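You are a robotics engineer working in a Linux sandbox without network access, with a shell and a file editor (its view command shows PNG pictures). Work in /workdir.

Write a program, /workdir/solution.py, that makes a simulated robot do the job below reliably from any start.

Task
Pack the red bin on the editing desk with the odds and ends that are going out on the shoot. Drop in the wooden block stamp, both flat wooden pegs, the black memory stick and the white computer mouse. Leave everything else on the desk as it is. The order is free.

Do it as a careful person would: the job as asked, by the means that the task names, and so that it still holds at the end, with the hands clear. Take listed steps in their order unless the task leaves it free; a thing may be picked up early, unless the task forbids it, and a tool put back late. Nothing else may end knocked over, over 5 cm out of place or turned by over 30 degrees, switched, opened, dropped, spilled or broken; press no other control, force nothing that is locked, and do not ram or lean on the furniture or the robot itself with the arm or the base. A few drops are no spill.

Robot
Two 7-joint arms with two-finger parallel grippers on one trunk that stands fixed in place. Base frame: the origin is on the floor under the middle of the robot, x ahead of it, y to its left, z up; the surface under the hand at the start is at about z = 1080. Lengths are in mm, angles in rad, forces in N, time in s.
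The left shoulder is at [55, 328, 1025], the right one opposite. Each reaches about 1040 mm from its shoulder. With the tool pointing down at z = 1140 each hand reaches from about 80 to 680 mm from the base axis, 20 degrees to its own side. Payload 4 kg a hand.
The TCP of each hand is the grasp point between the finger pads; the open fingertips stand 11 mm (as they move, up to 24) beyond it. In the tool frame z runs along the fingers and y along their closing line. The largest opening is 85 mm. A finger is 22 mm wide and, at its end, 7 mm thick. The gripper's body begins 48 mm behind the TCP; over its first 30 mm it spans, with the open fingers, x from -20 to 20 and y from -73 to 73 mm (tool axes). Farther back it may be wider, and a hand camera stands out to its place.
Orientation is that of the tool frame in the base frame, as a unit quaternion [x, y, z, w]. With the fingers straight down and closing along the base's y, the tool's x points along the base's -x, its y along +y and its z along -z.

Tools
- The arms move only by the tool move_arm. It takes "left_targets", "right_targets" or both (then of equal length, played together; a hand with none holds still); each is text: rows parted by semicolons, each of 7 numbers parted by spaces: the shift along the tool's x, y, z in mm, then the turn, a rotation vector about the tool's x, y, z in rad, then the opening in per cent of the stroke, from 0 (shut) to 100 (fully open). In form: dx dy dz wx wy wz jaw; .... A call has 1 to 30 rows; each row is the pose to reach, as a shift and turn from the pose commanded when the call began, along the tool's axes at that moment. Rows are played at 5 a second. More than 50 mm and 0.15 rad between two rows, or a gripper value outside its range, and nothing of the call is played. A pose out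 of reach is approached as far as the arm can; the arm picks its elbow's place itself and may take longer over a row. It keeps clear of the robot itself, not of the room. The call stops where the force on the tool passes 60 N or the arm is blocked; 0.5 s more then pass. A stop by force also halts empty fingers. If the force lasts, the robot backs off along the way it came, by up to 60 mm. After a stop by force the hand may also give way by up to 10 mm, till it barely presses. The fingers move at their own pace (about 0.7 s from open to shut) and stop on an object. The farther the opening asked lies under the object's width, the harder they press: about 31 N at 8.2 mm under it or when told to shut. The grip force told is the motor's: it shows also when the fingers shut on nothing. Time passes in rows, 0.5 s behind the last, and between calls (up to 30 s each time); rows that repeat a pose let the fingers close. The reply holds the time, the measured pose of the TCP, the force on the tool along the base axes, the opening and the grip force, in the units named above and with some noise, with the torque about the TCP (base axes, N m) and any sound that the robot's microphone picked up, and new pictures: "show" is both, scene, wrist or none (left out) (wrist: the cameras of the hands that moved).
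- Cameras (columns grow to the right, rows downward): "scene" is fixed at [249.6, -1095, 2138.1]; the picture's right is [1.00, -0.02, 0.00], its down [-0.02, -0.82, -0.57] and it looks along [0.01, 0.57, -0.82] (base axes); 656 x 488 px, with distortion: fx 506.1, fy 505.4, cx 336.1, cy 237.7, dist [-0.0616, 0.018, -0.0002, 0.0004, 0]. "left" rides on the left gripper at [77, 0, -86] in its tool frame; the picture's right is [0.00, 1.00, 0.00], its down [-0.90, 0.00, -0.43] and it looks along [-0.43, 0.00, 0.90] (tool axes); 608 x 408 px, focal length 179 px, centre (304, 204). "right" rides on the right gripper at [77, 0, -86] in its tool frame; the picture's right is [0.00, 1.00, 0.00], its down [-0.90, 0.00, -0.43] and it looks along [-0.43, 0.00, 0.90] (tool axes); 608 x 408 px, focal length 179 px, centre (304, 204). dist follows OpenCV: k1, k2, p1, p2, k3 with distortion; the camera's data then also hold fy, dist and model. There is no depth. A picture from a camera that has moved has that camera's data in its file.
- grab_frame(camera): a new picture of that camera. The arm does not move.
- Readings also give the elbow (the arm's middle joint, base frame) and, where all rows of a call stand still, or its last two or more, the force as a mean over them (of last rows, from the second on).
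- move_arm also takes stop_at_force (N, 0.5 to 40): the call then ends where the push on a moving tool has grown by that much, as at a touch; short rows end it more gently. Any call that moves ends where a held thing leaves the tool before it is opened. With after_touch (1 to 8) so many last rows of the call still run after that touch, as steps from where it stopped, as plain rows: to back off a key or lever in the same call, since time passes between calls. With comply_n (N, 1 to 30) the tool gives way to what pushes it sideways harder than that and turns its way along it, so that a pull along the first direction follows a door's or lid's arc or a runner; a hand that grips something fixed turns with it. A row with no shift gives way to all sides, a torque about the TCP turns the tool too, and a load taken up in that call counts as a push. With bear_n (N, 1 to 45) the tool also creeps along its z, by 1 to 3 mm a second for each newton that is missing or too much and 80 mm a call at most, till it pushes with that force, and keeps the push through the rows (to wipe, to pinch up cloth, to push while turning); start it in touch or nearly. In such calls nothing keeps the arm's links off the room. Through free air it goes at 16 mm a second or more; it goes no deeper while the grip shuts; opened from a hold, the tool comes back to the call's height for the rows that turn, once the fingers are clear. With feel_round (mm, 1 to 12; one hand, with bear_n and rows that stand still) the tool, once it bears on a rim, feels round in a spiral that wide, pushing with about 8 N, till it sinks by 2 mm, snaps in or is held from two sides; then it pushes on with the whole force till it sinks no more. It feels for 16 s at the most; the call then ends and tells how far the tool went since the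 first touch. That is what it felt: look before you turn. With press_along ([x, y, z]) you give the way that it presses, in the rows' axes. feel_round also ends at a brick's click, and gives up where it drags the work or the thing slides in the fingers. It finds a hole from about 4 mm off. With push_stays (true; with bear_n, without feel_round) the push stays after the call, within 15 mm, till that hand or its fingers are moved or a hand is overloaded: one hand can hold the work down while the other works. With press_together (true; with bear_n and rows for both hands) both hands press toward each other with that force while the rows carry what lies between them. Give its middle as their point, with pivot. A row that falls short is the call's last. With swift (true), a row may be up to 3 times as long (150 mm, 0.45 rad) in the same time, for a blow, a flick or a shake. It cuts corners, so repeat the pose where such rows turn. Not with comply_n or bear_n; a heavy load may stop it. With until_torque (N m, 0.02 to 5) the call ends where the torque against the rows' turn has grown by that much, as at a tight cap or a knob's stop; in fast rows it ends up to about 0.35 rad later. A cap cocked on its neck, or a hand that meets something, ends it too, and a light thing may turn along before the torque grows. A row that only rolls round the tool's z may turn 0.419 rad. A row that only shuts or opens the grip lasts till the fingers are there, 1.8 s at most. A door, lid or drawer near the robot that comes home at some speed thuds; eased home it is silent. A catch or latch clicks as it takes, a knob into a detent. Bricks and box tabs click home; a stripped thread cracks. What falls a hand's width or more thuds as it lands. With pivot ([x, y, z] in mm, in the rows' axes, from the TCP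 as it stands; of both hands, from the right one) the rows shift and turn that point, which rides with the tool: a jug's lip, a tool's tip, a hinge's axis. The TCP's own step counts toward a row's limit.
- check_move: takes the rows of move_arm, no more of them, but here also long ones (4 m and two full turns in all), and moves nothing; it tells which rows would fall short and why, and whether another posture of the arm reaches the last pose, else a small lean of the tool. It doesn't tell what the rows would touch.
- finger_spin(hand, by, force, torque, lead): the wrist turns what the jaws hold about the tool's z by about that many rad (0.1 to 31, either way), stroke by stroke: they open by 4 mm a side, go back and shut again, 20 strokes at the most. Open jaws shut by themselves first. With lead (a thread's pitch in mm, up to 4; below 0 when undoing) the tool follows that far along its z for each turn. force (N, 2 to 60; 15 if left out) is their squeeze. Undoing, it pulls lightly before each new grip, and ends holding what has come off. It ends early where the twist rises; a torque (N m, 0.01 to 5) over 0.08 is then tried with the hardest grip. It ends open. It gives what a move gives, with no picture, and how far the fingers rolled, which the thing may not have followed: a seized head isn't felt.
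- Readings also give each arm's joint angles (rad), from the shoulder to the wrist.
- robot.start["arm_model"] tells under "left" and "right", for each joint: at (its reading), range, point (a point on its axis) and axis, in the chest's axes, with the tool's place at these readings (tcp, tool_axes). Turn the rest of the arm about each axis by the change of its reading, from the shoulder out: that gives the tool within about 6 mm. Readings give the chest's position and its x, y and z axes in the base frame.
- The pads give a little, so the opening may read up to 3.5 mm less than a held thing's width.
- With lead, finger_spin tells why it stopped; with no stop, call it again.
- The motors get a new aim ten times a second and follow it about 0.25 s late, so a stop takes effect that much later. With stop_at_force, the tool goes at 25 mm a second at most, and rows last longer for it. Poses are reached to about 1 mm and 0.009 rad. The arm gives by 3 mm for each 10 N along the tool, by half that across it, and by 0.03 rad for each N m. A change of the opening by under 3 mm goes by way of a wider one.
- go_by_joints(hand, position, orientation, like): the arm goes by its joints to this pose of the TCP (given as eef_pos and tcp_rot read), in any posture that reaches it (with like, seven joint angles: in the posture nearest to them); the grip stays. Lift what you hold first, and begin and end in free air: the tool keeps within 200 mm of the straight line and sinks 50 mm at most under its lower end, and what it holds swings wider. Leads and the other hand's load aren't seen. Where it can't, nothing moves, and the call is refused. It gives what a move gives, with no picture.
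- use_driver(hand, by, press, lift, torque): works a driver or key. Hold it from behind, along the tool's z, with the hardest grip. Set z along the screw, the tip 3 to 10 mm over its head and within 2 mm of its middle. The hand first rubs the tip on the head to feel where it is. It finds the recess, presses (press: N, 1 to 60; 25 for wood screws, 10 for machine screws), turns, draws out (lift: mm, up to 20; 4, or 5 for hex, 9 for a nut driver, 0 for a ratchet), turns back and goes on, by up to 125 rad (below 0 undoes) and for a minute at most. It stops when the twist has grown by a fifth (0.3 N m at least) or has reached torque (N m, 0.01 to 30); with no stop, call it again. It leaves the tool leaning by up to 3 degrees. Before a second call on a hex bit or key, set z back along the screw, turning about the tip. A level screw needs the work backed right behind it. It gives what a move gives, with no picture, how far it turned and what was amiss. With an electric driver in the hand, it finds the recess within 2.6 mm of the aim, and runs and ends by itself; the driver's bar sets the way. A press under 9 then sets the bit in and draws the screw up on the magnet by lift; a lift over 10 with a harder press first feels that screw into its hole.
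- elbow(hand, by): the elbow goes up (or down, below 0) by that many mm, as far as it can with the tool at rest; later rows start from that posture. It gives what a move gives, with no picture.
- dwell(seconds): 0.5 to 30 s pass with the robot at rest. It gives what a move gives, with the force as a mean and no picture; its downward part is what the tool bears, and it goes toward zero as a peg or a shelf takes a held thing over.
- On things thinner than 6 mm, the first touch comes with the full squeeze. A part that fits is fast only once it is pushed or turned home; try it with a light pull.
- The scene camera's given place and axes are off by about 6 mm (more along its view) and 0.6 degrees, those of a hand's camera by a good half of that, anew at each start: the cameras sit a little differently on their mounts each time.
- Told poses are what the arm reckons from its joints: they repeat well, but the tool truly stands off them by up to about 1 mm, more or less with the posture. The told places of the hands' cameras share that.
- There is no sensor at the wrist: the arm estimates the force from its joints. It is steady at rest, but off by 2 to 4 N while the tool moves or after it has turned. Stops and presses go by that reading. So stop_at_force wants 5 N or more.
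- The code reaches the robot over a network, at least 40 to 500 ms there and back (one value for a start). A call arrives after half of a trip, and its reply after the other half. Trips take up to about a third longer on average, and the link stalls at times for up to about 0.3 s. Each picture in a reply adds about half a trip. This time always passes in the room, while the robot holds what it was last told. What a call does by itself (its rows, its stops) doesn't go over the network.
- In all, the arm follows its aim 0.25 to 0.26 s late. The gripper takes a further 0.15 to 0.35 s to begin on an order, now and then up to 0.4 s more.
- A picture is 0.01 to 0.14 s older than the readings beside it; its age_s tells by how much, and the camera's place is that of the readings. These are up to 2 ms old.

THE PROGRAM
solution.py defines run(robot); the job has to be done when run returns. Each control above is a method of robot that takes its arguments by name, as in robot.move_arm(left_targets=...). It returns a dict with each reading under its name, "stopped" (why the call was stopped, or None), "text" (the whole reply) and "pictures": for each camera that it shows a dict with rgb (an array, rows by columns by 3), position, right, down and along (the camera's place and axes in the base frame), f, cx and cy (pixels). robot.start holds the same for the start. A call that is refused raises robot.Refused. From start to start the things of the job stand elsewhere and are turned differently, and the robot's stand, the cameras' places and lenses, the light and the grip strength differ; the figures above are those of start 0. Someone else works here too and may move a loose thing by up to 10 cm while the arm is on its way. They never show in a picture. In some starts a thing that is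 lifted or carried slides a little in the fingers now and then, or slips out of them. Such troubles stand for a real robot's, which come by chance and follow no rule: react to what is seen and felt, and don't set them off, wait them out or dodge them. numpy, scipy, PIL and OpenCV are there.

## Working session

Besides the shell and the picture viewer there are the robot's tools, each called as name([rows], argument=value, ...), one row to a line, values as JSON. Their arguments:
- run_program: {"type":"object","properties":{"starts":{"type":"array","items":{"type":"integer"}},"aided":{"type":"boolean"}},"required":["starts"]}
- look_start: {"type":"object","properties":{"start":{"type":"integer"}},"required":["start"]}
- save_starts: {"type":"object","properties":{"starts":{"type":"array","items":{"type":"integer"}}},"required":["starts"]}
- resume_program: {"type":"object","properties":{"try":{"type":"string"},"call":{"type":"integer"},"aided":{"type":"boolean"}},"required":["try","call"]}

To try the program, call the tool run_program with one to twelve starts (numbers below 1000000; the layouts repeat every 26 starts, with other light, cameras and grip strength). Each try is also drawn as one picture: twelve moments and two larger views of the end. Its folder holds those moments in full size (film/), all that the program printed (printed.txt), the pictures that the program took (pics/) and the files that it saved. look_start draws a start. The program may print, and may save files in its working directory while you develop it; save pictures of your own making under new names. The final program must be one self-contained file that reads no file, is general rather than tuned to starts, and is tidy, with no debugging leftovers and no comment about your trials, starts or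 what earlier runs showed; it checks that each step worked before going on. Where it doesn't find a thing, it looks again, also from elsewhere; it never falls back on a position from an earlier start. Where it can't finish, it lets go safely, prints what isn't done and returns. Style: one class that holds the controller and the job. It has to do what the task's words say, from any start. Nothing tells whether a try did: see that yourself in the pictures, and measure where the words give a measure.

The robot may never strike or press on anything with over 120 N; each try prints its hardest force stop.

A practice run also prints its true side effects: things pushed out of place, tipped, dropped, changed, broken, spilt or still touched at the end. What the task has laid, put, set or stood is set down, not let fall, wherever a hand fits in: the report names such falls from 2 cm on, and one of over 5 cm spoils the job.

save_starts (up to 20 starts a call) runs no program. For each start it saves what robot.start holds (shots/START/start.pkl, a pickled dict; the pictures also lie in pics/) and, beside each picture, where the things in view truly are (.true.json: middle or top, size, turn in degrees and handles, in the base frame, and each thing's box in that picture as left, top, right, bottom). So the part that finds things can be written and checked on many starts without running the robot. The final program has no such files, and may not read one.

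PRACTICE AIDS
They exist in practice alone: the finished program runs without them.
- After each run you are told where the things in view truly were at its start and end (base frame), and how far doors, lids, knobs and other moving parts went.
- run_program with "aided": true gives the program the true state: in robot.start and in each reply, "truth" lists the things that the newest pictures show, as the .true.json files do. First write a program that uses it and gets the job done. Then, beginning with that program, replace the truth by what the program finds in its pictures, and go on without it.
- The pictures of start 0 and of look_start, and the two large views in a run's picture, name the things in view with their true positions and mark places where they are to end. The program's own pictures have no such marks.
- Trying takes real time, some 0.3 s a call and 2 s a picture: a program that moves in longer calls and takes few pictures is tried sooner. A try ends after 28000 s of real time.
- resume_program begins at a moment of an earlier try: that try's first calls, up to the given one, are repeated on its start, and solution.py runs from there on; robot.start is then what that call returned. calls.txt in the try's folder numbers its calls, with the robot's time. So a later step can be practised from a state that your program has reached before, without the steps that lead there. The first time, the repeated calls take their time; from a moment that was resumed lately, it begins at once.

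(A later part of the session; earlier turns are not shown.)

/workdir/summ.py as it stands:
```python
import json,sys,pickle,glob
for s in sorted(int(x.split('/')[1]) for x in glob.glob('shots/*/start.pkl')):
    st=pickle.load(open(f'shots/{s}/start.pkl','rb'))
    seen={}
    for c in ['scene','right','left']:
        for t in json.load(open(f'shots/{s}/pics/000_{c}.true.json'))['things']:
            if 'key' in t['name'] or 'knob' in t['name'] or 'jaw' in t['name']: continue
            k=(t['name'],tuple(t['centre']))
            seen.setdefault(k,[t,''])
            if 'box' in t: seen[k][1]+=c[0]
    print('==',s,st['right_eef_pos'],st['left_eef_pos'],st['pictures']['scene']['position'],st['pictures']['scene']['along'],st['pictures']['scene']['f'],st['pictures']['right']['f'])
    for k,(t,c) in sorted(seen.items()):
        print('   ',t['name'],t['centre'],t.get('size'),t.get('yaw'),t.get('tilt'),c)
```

```bash
cd /workdir; python3 summ.py | awk '/== 15/{p=1} p' | grep -v -E "mixer|chair|desk top"; cat > mont.py <<'E'
import sys,cv2,numpy as np
def mont(files,cols,out,scale=1.0,labels=None):
    ims=[cv2.imread(f) if isinstance(f,str) else f for f in files]
    h=max(i.shape[0] for i in ims);w=max(i.shape[1] for i in ims)
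    rows=(len(ims)+cols-1)//cols
    M=np.zeros((rows*h,cols*w,3),np.uint8)
    for k,i in enumerate(ims):
        i=i.copy()
        if labels: cv2.putText(i,str(labels[k]),(3,16),0,0.55,(0,255,255),1,cv2.LINE_AA)
        M[k//cols*h:k//cols*h+i.shape[0],k%cols*w:k%cols*w+i.shape[1]]=i
    if scale!=1: M=cv2.resize(M,None,fx=scale,fy=scale,interpolation=cv2.INTER_AREA if scale<1 else cv2.INTER_CUBIC)
    cv2.imwrite(out,M)
E
python3 -c "
from mont import *
for k,r in enumerate([range(1,7),range(7,13),range(13,19),range(19,26)]):
    r=list(r)[:6]
    mont([f'shots/{s}/pics/000_scene.png' for s in r],3,f'v/m{k}.png',labels=r)
"
```

```text
== 15 [498.8, -335.6, 1129.6] [374.1, 335.6, 1129.4] [ -52.6   -4.8 2328.1] [ 0.3191 -0.3525 -0.8797] 626.2 178.9
    archive stamp [645.0, -338.0, 1119.0] [62.0, 32.0, 78.0] -57.0 0 sr
    computer mouse [111.0, -743.0, 1096.0] [111.0, 60.0, 26.0] -120.0 0 s
    earbud [772.0, -247.0, 1085.0] [18.0, 12.0, 11.0] -67.0 0 s
    memory stick [704.0, -132.0, 1084.0] [55.0, 18.0, 9.0] -126.0 0 srl
    outgoing bin [368.0, -541.0, 1150.0] [300.0, 300.0, 140.0] 45.0 0 sr
    travel mug [780.0, -457.0, 1165.0] [74.0, 72.0, 170.0] -135.0 0 s
    travel mug lid [780.0, -457.0, 1262.0] [77.0, 77.0, 24.0] -135.0 0 s
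    wooden peg [549.0, -170.0, 1083.0] [74.0, 10.0, 6.0] 60.0 0 sr
== 16 [499.3, -335.7, 1129.4] [363.7, 257.8, 1129.3] [1319.4 -467.3 2146.8] [-0.6344  0.4498 -0.6286] 626.2 178.9
    archive stamp [76.0, 723.0, 1119.0] [62.0, 32.0, 78.0] 146.0 0 s
    computer mouse [708.0, 147.0, 1096.0] [111.0, 60.0, 26.0] -30.0 0 s
    memory stick [332.0, 840.0, 1084.0] [55.0, 18.0, 9.0] 95.0 0 s
    mouse mat [772.0, 133.0, 1081.0] [270.0, 200.0, 3.0] -53.0 0 srl
    outgoing bin [488.0, 453.0, 1150.0] [300.0, 300.0, 140.0] 125.0 0 sl
    wooden peg [590.0, 238.0, 1083.0] [74.0, 10.0, 6.0] 96.0 0 s
== 17 [168.0, -662.5, 1129.3] [373.6, 336.1, 1128.9] [ 730.  -857.  2202.7] [-0.3509  0.3747 -0.8582] 620.7 178.9
    archive stamp [663.0, -348.0, 1119.0] [62.0, 32.0, 78.0] 168.0 0 s
    charging lead wide plug [371.0, -948.0, 1084.0] [28.0, 15.0, 8.0] 78.0 0 r
    computer mouse [111.0, -743.0, 1096.0] [111.0, 60.0, 26.0] -120.0 0 sr
    memory stick [417.0, -839.0, 1084.0] [55.0, 18.0, 9.0] -125.0 0 r
    memory stick [638.0, -101.0, 1084.0] [55.0, 18.0, 9.0] 128.0 0 sl
    mouse mat [97.0, -807.0, 1081.0] [270.0, 200.0, 3.0] -143.0 0 sr
    outgoing bin [447.0, -506.0, 1150.0] [300.0, 300.0, 140.0] -124.0 0 sr
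    wooden peg [320.0, -733.0, 1083.0] [74.0, 10.0, 6.0] 3.0 0 sr
    wooden peg [629.0, -182.0, 1083.0] [74.0, 10.0, 6.0] -175.0 0 s
== 18 [168.6, -662.7, 1129.4] [373.5, 335.2, 1129.4] [ 860.1 -675.7 2192. ] [-0.4589  0.2717 -0.8459] 551.6 178.9
    archive stamp [607.0, -367.0, 1119.0] [62.0, 32.0, 78.0] 102.0 0 s
    charging lead small plug [179.0, -1008.0, 1083.0] [20.0, 9.0, 6.0] 159.0 0 s
    computer mouse [111.0, -743.0, 1096.0] [111.0, 60.0, 26.0] -120.0 0 sr
    memory stick [668.0, -244.0, 1084.0] [55.0, 18.0, 9.0] -127.0 0 s
    mouse mat [97.0, -807.0, 1081.0] [270.0, 200.0, 3.0] -143.0 0 sr
    outgoing bin [421.0, -501.0, 1150.0] [300.0, 300.0, 140.0] 43.0 0 sr
    wooden peg [197.0, -624.0, 1083.0] [74.0, 10.0, 6.0] -177.0 0 r
    wooden peg [656.0, -62.0, 1083.0] [74.0, 10.0, 6.0] 38.0 0 sl
== 19 [472.8, -485.9, 1129.1] [373.2, 335.9, 1129.1] [-547.5 -326.2 2040.8] [ 0.7283 -0.0801 -0.6805] 601.5 178.9
    archive stamp [680.0, -173.0, 1119.0] [62.0, 32.0, 78.0] 16.0 0 sl
    computer mouse [111.0, -743.0, 1096.0] [111.0, 60.0, 26.0] -120.0 0 s
    cue sheet page [663.0, -685.0, 1272.0] None None None s
    memory stick [578.0, -176.0, 1084.0] [55.0, 18.0, 9.0] -38.0 0 s
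    outgoing bin [448.0, -485.0, 1150.0] [300.0, 300.0, 140.0] -137.0 0 sr
    phone stand [542.0, -823.0, 1140.0] [116.0, 120.0, 120.0] -155.0 0 s
    travel mug [780.0, -457.0, 1165.0] [74.0, 72.0, 170.0] -135.0 0 s
    travel mug lid [780.0, -457.0, 1262.0] [77.0, 77.0, 24.0] -135.0 0 s
    wooden peg [17.0, -666.0, 1083.0] [74.0, 10.0, 6.0] -162.0 0 s
    wooden peg [512.0, -212.0, 1083.0] [74.0, 10.0, 6.0] 164.0 0 s
== 20 [485.1, -227.5, 1129.2] [499.1, 334.4, 1130.4] [ 577.4 -642.7 2331.8] [-0.2448  0.2014 -0.9484] 626.2 178.9
    archive stamp [520.0, -230.0, 1119.0] [62.0, 32.0, 78.0] 168.0 0 sr
    computer mouse [111.0, -743.0, 1096.0] [111.0, 60.0, 26.0] -120.0 0 s
    earbud [772.0, -247.0, 1085.0] [18.0, 12.0, 11.0] -67.0 0 s
    memory stick [574.0, -168.0, 1084.0] [55.0, 18.0, 9.0] 36.0 0 sr
    outgoing bin [371.0, -468.0, 1150.0] [300.0, 300.0, 140.0] -132.0 0 sr
    wooden peg [227.0, -655.0, 1083.0] [74.0, 10.0, 6.0] -78.0 0 s
== 21 [211.8, -780.3, 1129.1] [373.5, 335.1, 1129.2] [-329.7 -775.9 2136.7] [ 0.4816  0.3353 -0.8097] 565.9 178.9
    archive stamp [677.0, -416.0, 1119.0] [62.0, 32.0, 78.0] 89.0 0 s
    charging lead [327.0, -1051.0, 1082.0] None None None sr
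    charging lead small plug [214.0, -1043.0, 1083.0] [20.0, 9.0, 6.0] 159.0 0 s
    charging lead wide plug [407.0, -984.0, 1084.0] [28.0, 15.0, 8.0] 78.0 0 s
    computer mouse [147.0, -778.0, 1096.0] [111.0, 60.0, 26.0] -120.0 0 sr
    memory stick [411.0, -940.0, 1084.0] [55.0, 18.0, 9.0] -145.0 0 s
    memory stick [452.0, -874.0, 1084.0] [55.0, 18.0, 9.0] -125.0 0 sr
    memory stick [880.0, -396.0, 1084.0] [55.0, 18.0, 9.0] 46.0 0 s
    mouse mat [133.0, -843.0, 1081.0] [270.0, 200.0, 3.0] -143.0 0 sr
    outgoing bin [343.0, -610.0, 1150.0] [300.0, 300.0, 140.0] 134.0 0 sr
    wooden peg [83.0, -696.0, 1083.0] [74.0, 10.0, 6.0] -118.0 0 sr
== 22 [485.4, -226.5, 1129.1] [374.1, 336.0, 1129.3] [ 386.  -680.7 2335.9] [-0.0736  0.2659 -0.9612] 543.4 178.9
    archive stamp [448.0, -243.0, 1119.0] [62.0, 32.0, 78.0] -146.0 0 sr
    computer mouse [111.0, -743.0, 1096.0] [111.0, 60.0, 26.0] -120.0 0 s
    earbud [772.0, -247.0, 1085.0] [18.0, 12.0, 11.0] -67.0 0 s
    memory stick [529.0, -236.0, 1084.0] [55.0, 18.0, 9.0] 146.0 0 sr
    outgoing bin [382.0, -495.0, 1150.0] [300.0, 300.0, 140.0] -135.0 0 sr
    wooden peg [664.0, -107.0, 1083.0] [74.0, 10.0, 6.0] 73.0 0 rl
== 23 [485.2, -226.5, 1129.1] [373.9, 335.6, 1129.2] [ 932.1 -403.2 2224.5] [-0.5141  0.1121 -0.8504] 530.4 178.9
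    archive stamp [586.0, -405.0, 1119.0] [62.0, 32.0, 78.0] -44.0 0 sr
    computer mouse [111.0, -743.0, 1096.0] [111.0, 60.0, 26.0] -120.0 0 s
    earbud [772.0, -247.0, 1085.0] [18.0, 12.0, 11.0] -67.0 0 s
    memory stick [610.0, -148.0, 1084.0] [55.0, 18.0, 9.0] 167.0 0 sr
    outgoing bin [421.0, -522.0, 1150.0] [300.0, 300.0, 140.0] -46.0 0 sr
    wooden peg [-8.0, -687.0, 1083.0] [74.0, 10.0, 6.0] -60.0 0 s
    wooden peg [682.0, -230.0, 1083.0] [74.0, 10.0, 6.0] -89.0 0 s
== 24 [499.1, -335.5, 1129.6] [499.1, 335.7, 1129.5] [ 523.  614. 2300.] [-0.1066 -0.2368 -0.9657] 604.4 178.9
    archive stamp [360.0, 689.0, 1119.0] [62.0, 32.0, 78.0] -56.0 0 s
    computer mouse [708.0, 147.0, 1096.0] [111.0, 60.0, 26.0] -30.0 0 s
    cue sheet page [650.0, 699.0, 1272.0] None None None s
    memory stick [152.0, 664.0, 1084.0] [55.0, 18.0, 9.0] -69.0 0 s
    memory stick [804.0, 452.0, 1084.0] [55.0, 18.0, 9.0] -35.0 0 s
    memory stick [870.0, 411.0, 1084.0] [55.0, 18.0, 9.0] -55.0 0 s
    mouse mat [772.0, 133.0, 1081.0] [270.0, 200.0, 3.0] -53.0 0 sr
    outgoing bin [448.0, 397.0, 1150.0] [300.0, 300.0, 140.0] 42.0 0 sl
    phone stand [788.0, 578.0, 1140.0] [116.0, 120.0, 120.0] -65.0 0 s
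    wooden peg [263.0, 751.0, 1083.0] [74.0, 10.0, 6.0] 6.0 0 s
    wooden peg [668.0, 322.0, 1083.0] [74.0, 10.0, 6.0] -174.0 0 s
== 25 [498.9, -335.9, 1130.0] [472.3, 485.5, 1129.7] [1122.1  355.1 2101.4] [-0.6117 -0.1054 -0.784 ] 514.2 178.9
    archive stamp [345.0, 635.0, 1119.0] [62.0, 32.0, 78.0] 171.0 0 s
    computer mouse [708.0, 147.0, 1096.0] [111.0, 60.0, 26.0] -30.0 0 s
    cue sheet page [650.0, 699.0, 1272.0] None None None s
    earbud [212.0, 808.0, 1085.0] [18.0, 12.0, 11.0] 23.0 0 s
    memory stick [273.0, 604.0, 1084.0] [55.0, 18.0, 9.0] 131.0 0 s
    outgoing bin [460.0, 417.0, 1150.0] [300.0, 300.0, 140.0] -45.0 0 sl
    travel mug [422.0, 816.0, 1165.0] [74.0, 72.0, 170.0] -45.0 0 s
    travel mug lid [422.0, 816.0, 1262.0] [77.0, 77.0, 24.0] -45.0 0 s
```

View /workdir/v/m0.png

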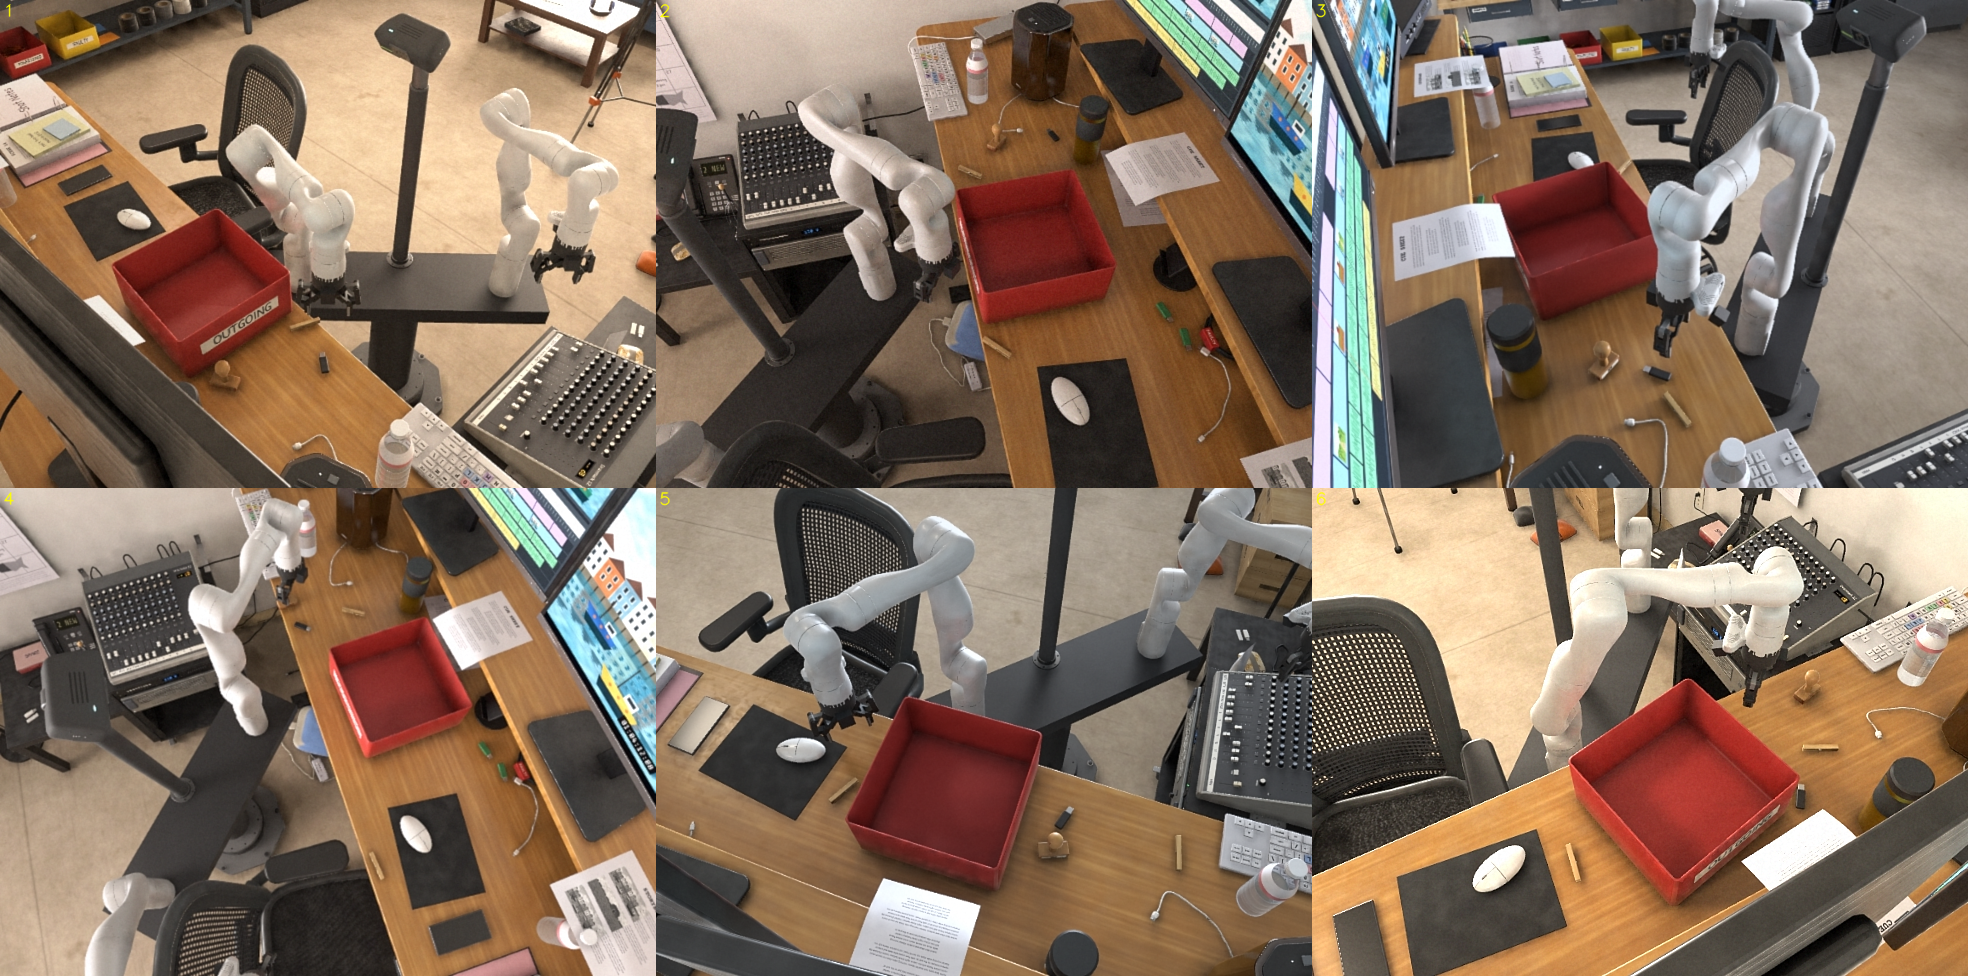

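View /workdir/v/m1.png

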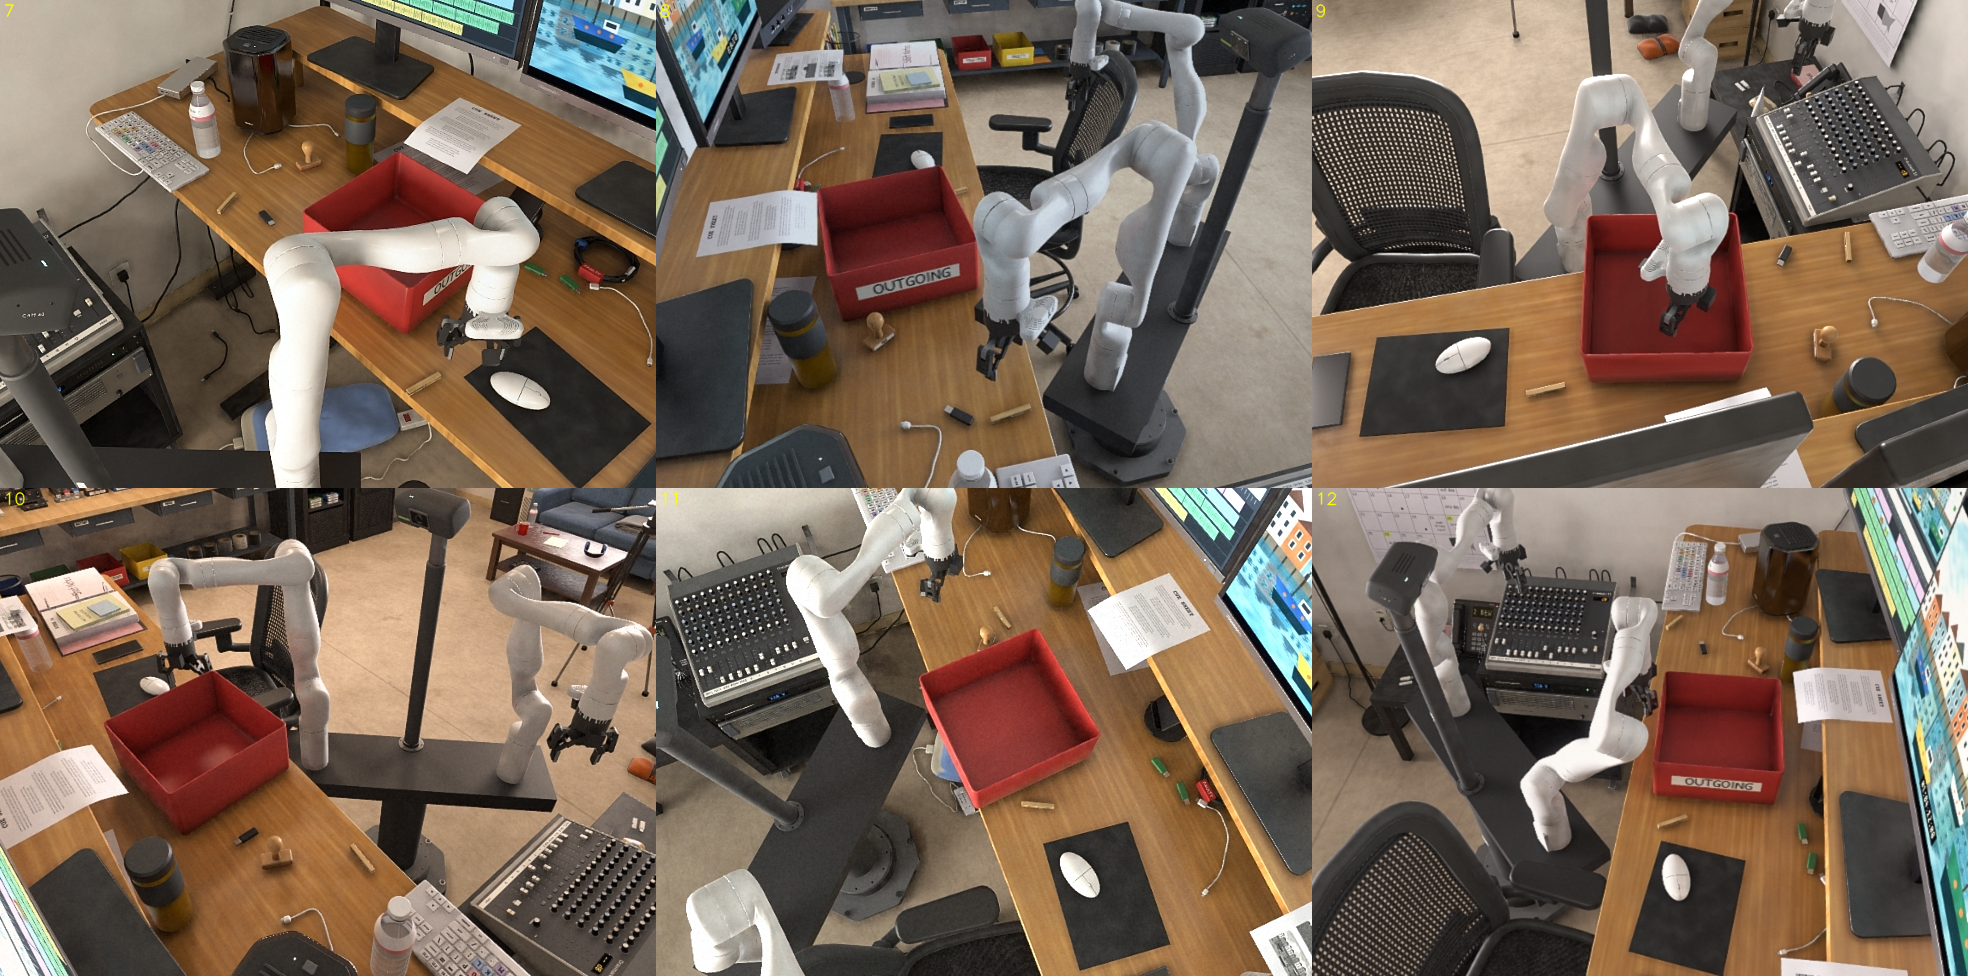

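View /workdir/v/m2.png

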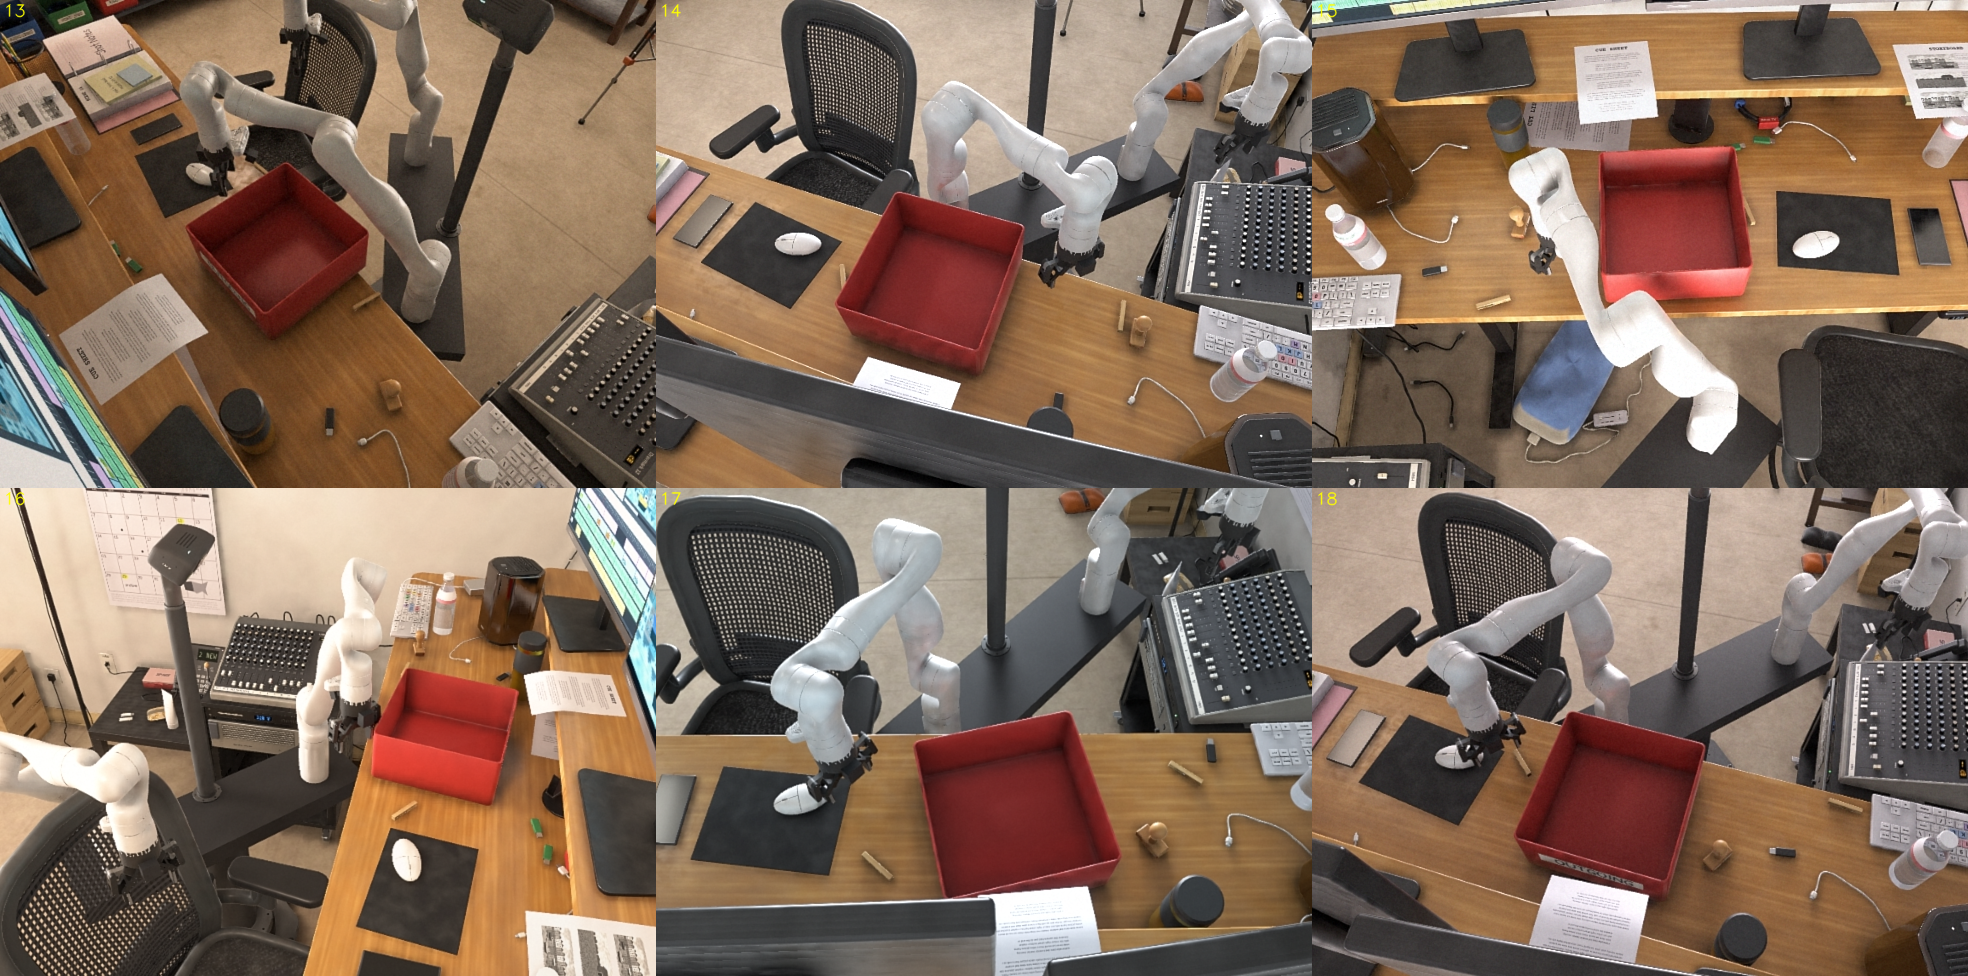

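View /workdir/v/m3.png

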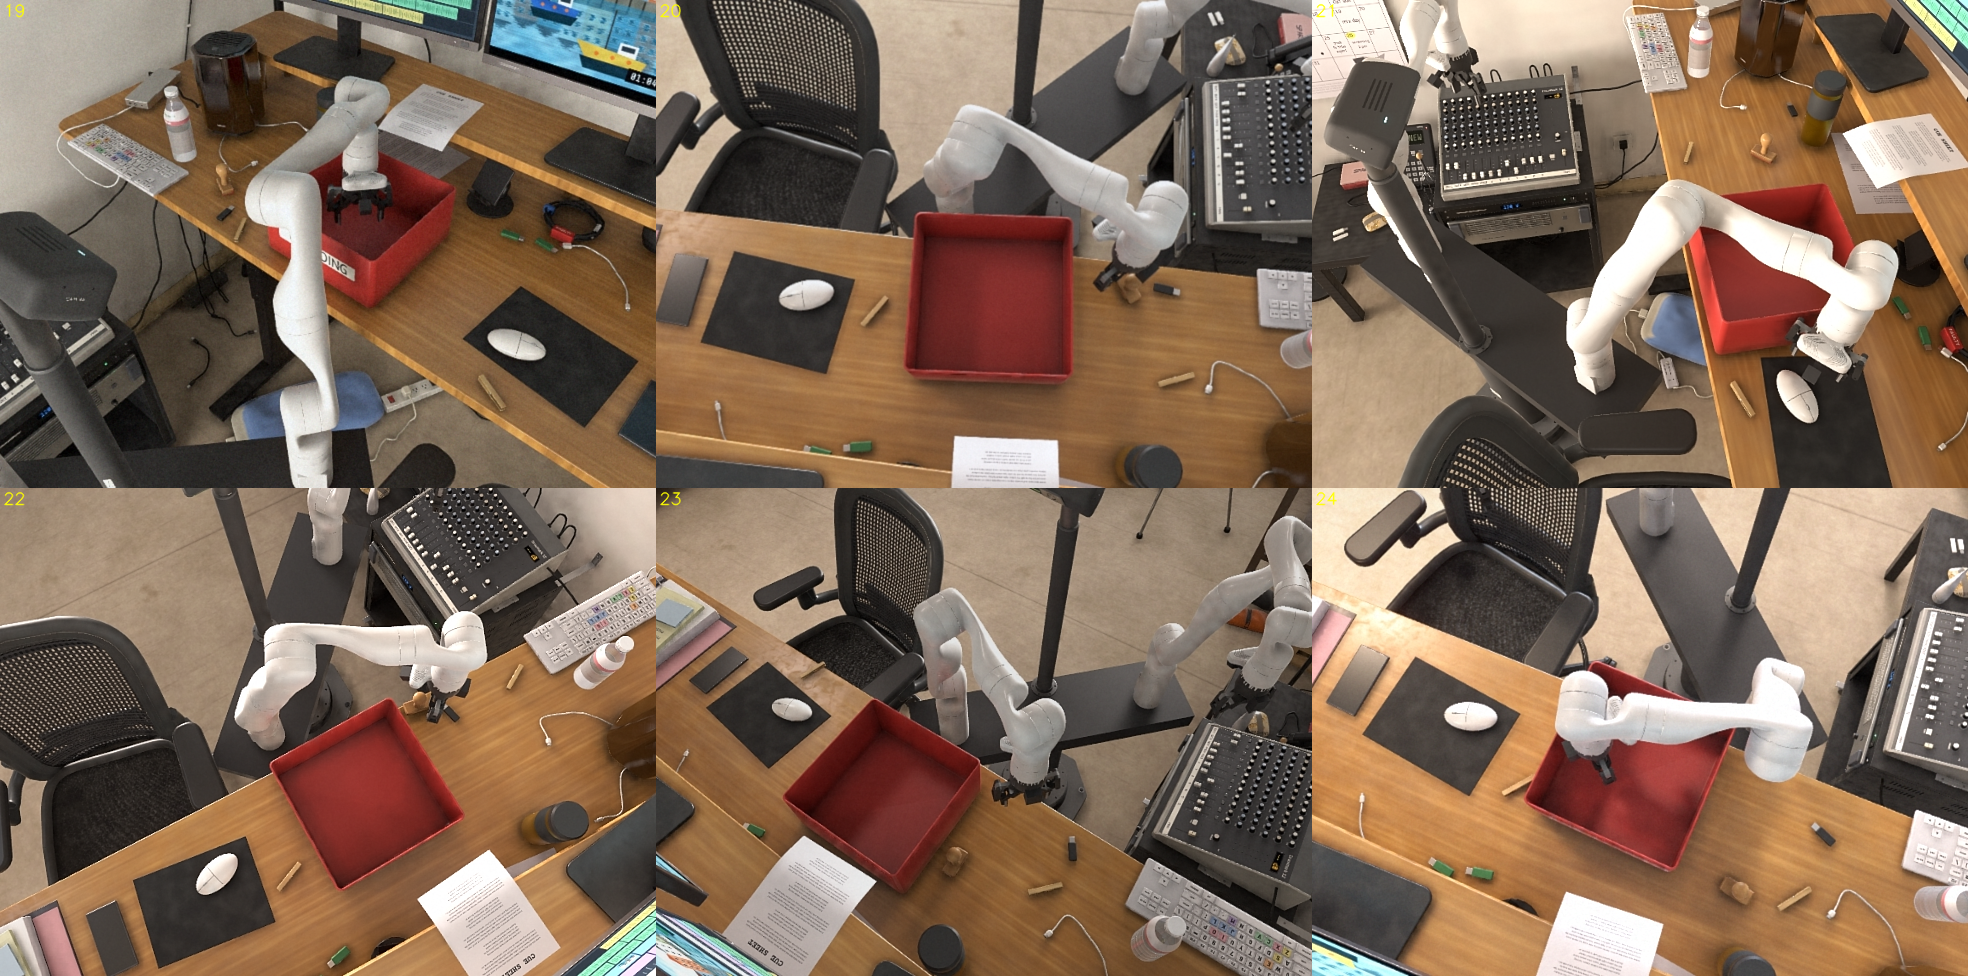

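```bash
cd /workdir; cat > deskf.py <<'E'
import json,pickle,glob,numpy as np,cv2
def things(s):
    seen={}
    for c in ['scene','right','left']:
        for t in json.load(open(f'shots/{s}/pics/000_{c}.true.json'))['things']:
            seen.setdefault((t['name'],tuple(t['centre'])),t)
    return list(seen.values())
def frame(T):
    m=[t for t in T if t['name']=='computer mouse'][0]
    a=np.radians(m['yaw']-15)   # u axis (to the right along the desk)
    R=np.array([[np.cos(a),np.sin(a)],[-np.sin(a),np.cos(a)]])
    return R,np.array(m['centre'][:2]),np.degrees(a)
if __name__=='__main__':
    allt={}
    img=np.full((900,1600,3),255,np.uint8)
    P=lambda p:(int(p[0]+1150),int(600-p[1]))
    for s in range(26):
        T=things(s);R,o,a=frame(T)
        f=lambda p:R@(np.array(p[:2])-o)
        b=[t for t in T if t['name']=='outgoing bin'][0]
        ba=np.radians(b['yaw']);Rb=np.array([[np.cos(ba),np.sin(ba)],[-np.sin(ba),np.cos(ba)]])
        line=f"{s:2d} base {f([0,0]).round()} sh {f([55,328 if a>-90 else -328]).round()} bin {f(b['centre']).round()} {(b['yaw']-a+45)%90-45:.0f} |"
        for t in T:
            p=f(t['centre'])
            if t['name'] in('archive stamp','wooden peg','memory stick','outgoing bin') and not (t['name']=='memory stick' and p[0]>-300):
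                q=np.abs(Rb@(np.array(t['centre'][:2])-b['centre'][:2]))-150
                if t['name']!='outgoing bin': line+=f" {t['name'].split()[1]} {p.round()} {(t['yaw']-a)%180:.0f} d{np.linalg.norm(np.maximum(q,0)):.0f};"
                col={'archive stamp':(0,128,255),'wooden peg':(0,160,0),'memory stick':(0,0,0),'outgoing bin':(150,150,255)}[t['name']]
                cv2.polylines(img,[cv2.boxPoints((P(p),t['size'][:2],-(t['yaw']-a))).astype(int)],True,col,1,cv2.LINE_AA)
            else:
                allt.setdefault(t['name']+str((p/20).round()),(t['name'],p.round(),t['centre'][2],t.get('size'),None if 'yaw' not in t else (t['yaw']-a)))
        print(line)
    for k,v in sorted(allt.items()):
        if 'key' not in k and 'jaw' not in k and 'mixer' not in k: print(v)
        if v[3]: cv2.polylines(img,[cv2.boxPoints((P(v[1]),v[3][:2],-v[4])).astype(int)],True,(255,0,0),1,cv2.LINE_AA)
    cv2.imwrite('v/desk.png',cv2.resize(img,None,fx=.7,fy=.7,interpolation=cv2.INTER_AREA))
E
python3 deskf.py
```

```text
 0 base [-447. -604.] sh [-254. -333.] bin [-378.   97.] 11 | stamp [-839.  -40.] 126 d328; peg [-756.  -71.] 93 d253; peg [-153.  146.] 129 d81;
 1 base [-446. -654.] sh [-253. -383.] bin [-391.   30.] -2 | stamp [-595.  130.] 31 d58; peg [-598. -104.] 68 d52; stick [-706.  -62.] 146 d161;
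 2 base [-397. -654.] sh [-590. -383.] bin [-367.   16.] 0 | stamp [-781.   38.] 131 d264; peg [-687.  -63.] 47 d170; peg [-156. -118.] 40 d61; stick [-779.  207.] 15 d265;
 3 base [-346. -604.] sh [-540. -333.] bin [-375.   95.] 8 | stamp [-690.  127.] 124 d158; peg [-824.   29.] 14 d304; peg [ -58. -116.] 135 d169; stick [-739.   36.] 48 d219;
 4 base [-397. -605.] sh [-590. -334.] bin [-394.   97.] 1 | stamp [-813. -100.] 92 d276; peg [-711.   88.] 55 d167; peg [  40. -128.] 3 d292; stick [-713.  -82.] 47 d174;
 5 base [-446. -654.] sh [-253. -383.] bin [-366.   16.] 0 | stamp [-596.   49.] 22 d80; peg [-841.  -23.] 100 d324; peg [-134.   59.] 64 d83; stick [-601.  -28.] 72 d85;
 6 base [-447. -604.] sh [-254. -333.] bin [-362.   44.] 11 | stamp [-752.  -50.] 13 d250; peg [-686.   81.] 151 d161; stick [-580.  151.] 50 d43;
 7 base [-447. -604.] sh [-254. -333.] bin [-380.   97.] 0 | stamp [-767.  179.] 76 d237; peg [-792.  -64.] 110 d262; peg [-134. -111.] 77 d112; stick [-684.  -29.] 171 d154;
 8 base [-397. -654.] sh [-590. -383.] bin [-398.   97.] 7 | stamp [-622.  152.] 127 d65; peg [-835.  -64.] 99 d303; peg [-167.  -68.] 105 d73; stick [-817.   23.] 50 d274;
 9 base [-446. -654.] sh [-253. -383.] bin [-404.   -9.] -12 | stamp [-693.  137.] 71 d163; peg [-839.  -69.] 70 d264; peg [-148.  103.] 1 d77; stick [-694.  -80.] 47 d119;
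10 base [-446. -654.] sh [-253. -383.] bin [-371.   40.] 4 | stamp [-702.   57.] 63 d180; peg [-809.  -78.] 174 d296; stick [-613.   73.] 91 d90;
11 base [-447. -604.] sh [-640. -333.] bin [-376.  -13.] 3 | stamp [-611.   31.] 140 d82; peg [-668.   99.] 8 d135; peg [-175.  -20.] 62 d50; stick [-838.  -62.] 159 d314;
12 base [-446. -654.] sh [-253. -383.] bin [-366.   68.] 1 | stamp [-697.  171.] 44 d179; peg [-863.  -92.] 146 d349; peg [-144.  -23.] 119 d71; stick [-758.    4.] 14 d243;
13 base [-397. -605.] sh [-590. -334.] bin [-375.   -8.] 3 | stamp [-786.   11.] 157 d260; peg [-590.  -98.] 83 d69; peg [ -85. -143.] 6 d132; stick [-746.  141.] 139 d214;
14 base [-447. -604.] sh [-254. -333.] bin [-367.   16.] 0 | stamp [-805.  -29.] 93 d288; peg [-764.  -59.] 95 d247; stick [-682.  174.] 98 d165;
15 base [-447. -604.] sh [-254. -333.] bin [-325.   39.] 0 | stamp [-664.   91.] 78 d189; peg [-715.  -95.] 15 d240; stick [-851.  -13.] 9 d377;
16 base [-397. -605.] sh [-590. -334.] bin [-372.   61.] -10 | stamp [-854.  -40.] 11 d309; peg [-148.  -19.] 141 d85; stick [-756.  224.] 140 d256;
17 base [-447. -604.] sh [-254. -333.] bin [-405.   70.] 11 | stamp [-670.  111.] 123 d102; peg [-763.  -30.] 140 d220; peg [-155.  141.] 138 d109; stick [-827.  -81.] 83 d293;
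18 base [-447. -604.] sh [-254. -333.] bin [-390.   48.] -2 | stamp [-617.   85.] 57 d77; peg [-867.  -96.] 173 d321; peg [-145.  -23.] 138 d98; stick [-747.   41.] 8 d206;
19 base [-447. -604.] sh [-254. -333.] bin [-421.   56.] -2 | stamp [-805.   -1.] 151 d232; peg [-659.  -92.] 119 d83; peg [  12. -121.] 153 d289; stick [-731.  -71.] 97 d156;
20 base [-447. -604.] sh [-254. -333.] bin [-378.  -11.] 3 | stamp [-652.  -74.] 123 d127; peg [-144.   20.] 57 d85; stick [-734.  -79.] 171 d209;
21 base [-446. -654.] sh [-253. -383.] bin [-257.   20.] -1 | stamp [-631.  119.] 44 d225; peg [ -13. -103.] 17 d97; stick [-788.  248.] 1 d391;
22 base [-447. -604.] sh [-254. -333.] bin [-367.   16.] 0 | stamp [-592. -115.] 169 d75; peg [-841.  -59.] 28 d324; stick [-654.  -63.] 101 d137;
23 base [-447. -604.] sh [-254. -333.] bin [-375.   63.] -1 | stamp [-575.   97.] 91 d50; peg [-767.   41.] 46 d241; peg [  45. -124.] 75 d275; stick [-774.  -68.] 122 d246;
24 base [-397. -605.] sh [-590. -334.] bin [-361.   -7.] -3 | stamp [-629.  137.] 169 d126; peg [-742.  112.] 51 d237; peg [-152.   95.] 51 d53; stick [-759.  -28.] 156 d246;
25 base [-397. -605.] sh [-590. -334.] bin [-366.   16.] 0 | stamp [-602.   88.] 36 d85; stick [-631.   16.] 176 d114;
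('chair left armrest', array([ -42., -300.]), 889.0, None, None)
('chair right armrest', array([ 522., -430.]), 889.0, None, None)
('chair right armrest', array([ 521., -431.]), 889.0, None, None)
('chair seat', array([ 228., -423.]), 707.0, None, None)
('charging lead small plug', array([139., 235.]), 1083.0, [20.0, 9.0, 6.0], np.float64(294.0))
('charging lead wide plug', array([-39., 329.]), 1084.0, [28.0, 15.0, 8.0], np.float64(213.0))
('charging lead', array([ 65., 320.]), 1082.0, None, None)
('computer mouse', array([0., 0.]), 1096.0, [111.0, 60.0, 26.0], np.float64(15.0))
('cue sheet page', array([-431.,  349.]), 1272.0, None, None)
('desk top', array([-200.,  237.]), 1057.0, None, None)
('earbud', array([-818.,  117.]), 1085.0, [18.0, 12.0, 11.0], np.float64(68.0))
('earphone cord', array([-919.,  194.]), 1082.0, None, None)
('memory stick', array([-73., 302.]), 1084.0, [55.0, 18.0, 9.0], np.float64(-10.0))
('memory stick', array([-148.,  284.]), 1084.0, [55.0, 18.0, 9.0], np.float64(10.0))
('mobile phone', array([267.,  11.]), 1084.0, [74.0, 148.0, 8.0], np.float64(-4.0))
('mouse mat', array([56., 36.]), 1081.0, [270.0, 200.0, 3.0], np.float64(-8.0))
('phone stand', array([-248.,  361.]), 1140.0, [116.0, 120.0, 120.0], np.float64(-20.0))
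('travel mug lid', array([-675.,  271.]), 1262.0, [77.0, 77.0, 24.0], np.float64(0.0))
('travel mug', array([-675.,  271.]), 1165.0, [74.0, 72.0, 170.0], np.float64(0.0))
('water bottle', array([-997.,   28.]), 1181.0, [64.0, 64.0, 203.0], np.float64(0.0))
```

View /workdir/v/desk.png

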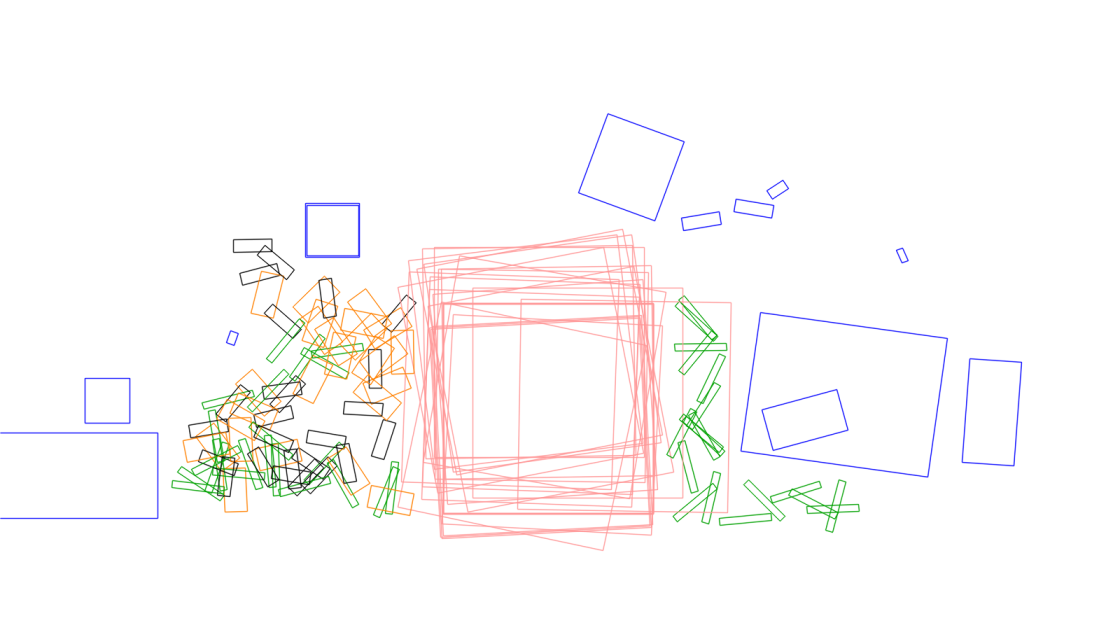

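```bash
cd /workdir; mkdir -p dev; cat > dev/base.py <<'E'
import numpy as np, pickle, cv2
from scipy.spatial.transform import Rotation as Rot, Slerp
class X:
    def __init__(s, robot):
        s.r=robot; s.last=robot.start; s.log=[]; s.jaw={'left':100,'right':100}
    def pose(s,h):
        return np.array(s.last[h+'_eef_pos'],float), Rot.from_quat(s.last[h+'_tcp_rot']).as_matrix()
    def sh(s,h): return np.array([60,330 if h=='left' else -330,1025.])
    def go(s,h,wps,jaw=None,show='none',**kw):
        if jaw is not None: s.jaw[h]=jaw
        p,R=s.pose(h); pts=[]
        for q,Q in wps:
            rv=Rot.from_matrix(R.T@Q).as_rotvec()
            n=max(1,int(np.ceil(max(np.linalg.norm(q-p)/40,np.linalg.norm(rv)/.12))))
            for k in range(1,n+1): pts.append((p+(q-p)*k/n,R@Rot.from_rotvec(rv*k/n).as_matrix()))
            p,R=q,Q
        while pts:
            p,R=s.pose(h); rows=[]
            while pts and len(rows)<28:
                q,Q=pts[0]; rv=Rot.from_matrix(R.T@Q).as_rotvec()
                if np.linalg.norm(rv)>2.8: break
                pts.pop(0); rows.append(' '.join('%.4f'%v for v in [*(R.T@(q-p)),*rv,s.jaw[h]]))
            if not pts: rows.append(rows[-1])
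            s.last=s.r.move_arm(**{h+'_targets':';'.join(rows)},show=show if not pts else 'none',**kw)
            if s.last['stopped']: print('STOP',s.last['stopped']); break
        p,R=s.pose(h)
        print(h,p,'err %.1f %.3f'%(np.linalg.norm(p-wps[-1][0]),Rot.from_matrix(R.T@wps[-1][1]).magnitude()),s.last[h+'_joint angles'],s.last[h+'_elbow'],s.last[h+'_opening'])
        s.log.append(s.last)
        return s.last
    def orient(s,h,p,yaw,reach=680,tilt=None):
        d=p[:2]-s.sh(h)[:2]; a=np.arctan2(d[1],d[0])
        for t in (np.arange(0,1.4,.02) if tilt is None else [tilt]):
            R=(Rot.from_euler('z',a)*Rot.from_euler('y',-t)*Rot.from_euler('z',yaw)*Rot.from_euler('x',np.pi)).as_matrix()
            if np.linalg.norm(p-310*R[:,2]-s.sh(h))<reach: break
        return R
    def save(s,n='log.pkl'):
        pickle.dump([s.r.start]+s.log,open(n,'wb'))
E
cat > dev/e1.py <<'E'
def run(robot):
    x=X(robot)
    h='right'
    p,R=x.pose(h)
    x.go(h,[(p+[0,0,125],R)],show='both')
    print(x.last['text'])
    q=np.array([400,-300,1300.])
    for yaw in (-2.5,-1.5,0): x.go(h,[(q,x.orient(h,q,yaw))],show='both' if yaw==0 else 'none')
    a=np.radians(-135); U=np.array([np.cos(a),np.sin(a)]); V=np.array([-np.sin(a),np.cos(a)]); o=np.array([111,-743.])
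    for u,v in [(-600,-150),(-750,-100),(-650,0),(-500,0),(-370,-50),(-200,-50),(-50,-100)]:
        q=np.r_[o+u*U+v*V,1300]
        x.go(h,[(q,x.orient(h,q,0))],show='wrist')
    x.save()
E
cat dev/base.py dev/e1.py > solution.py
```

```text
(no output)
```

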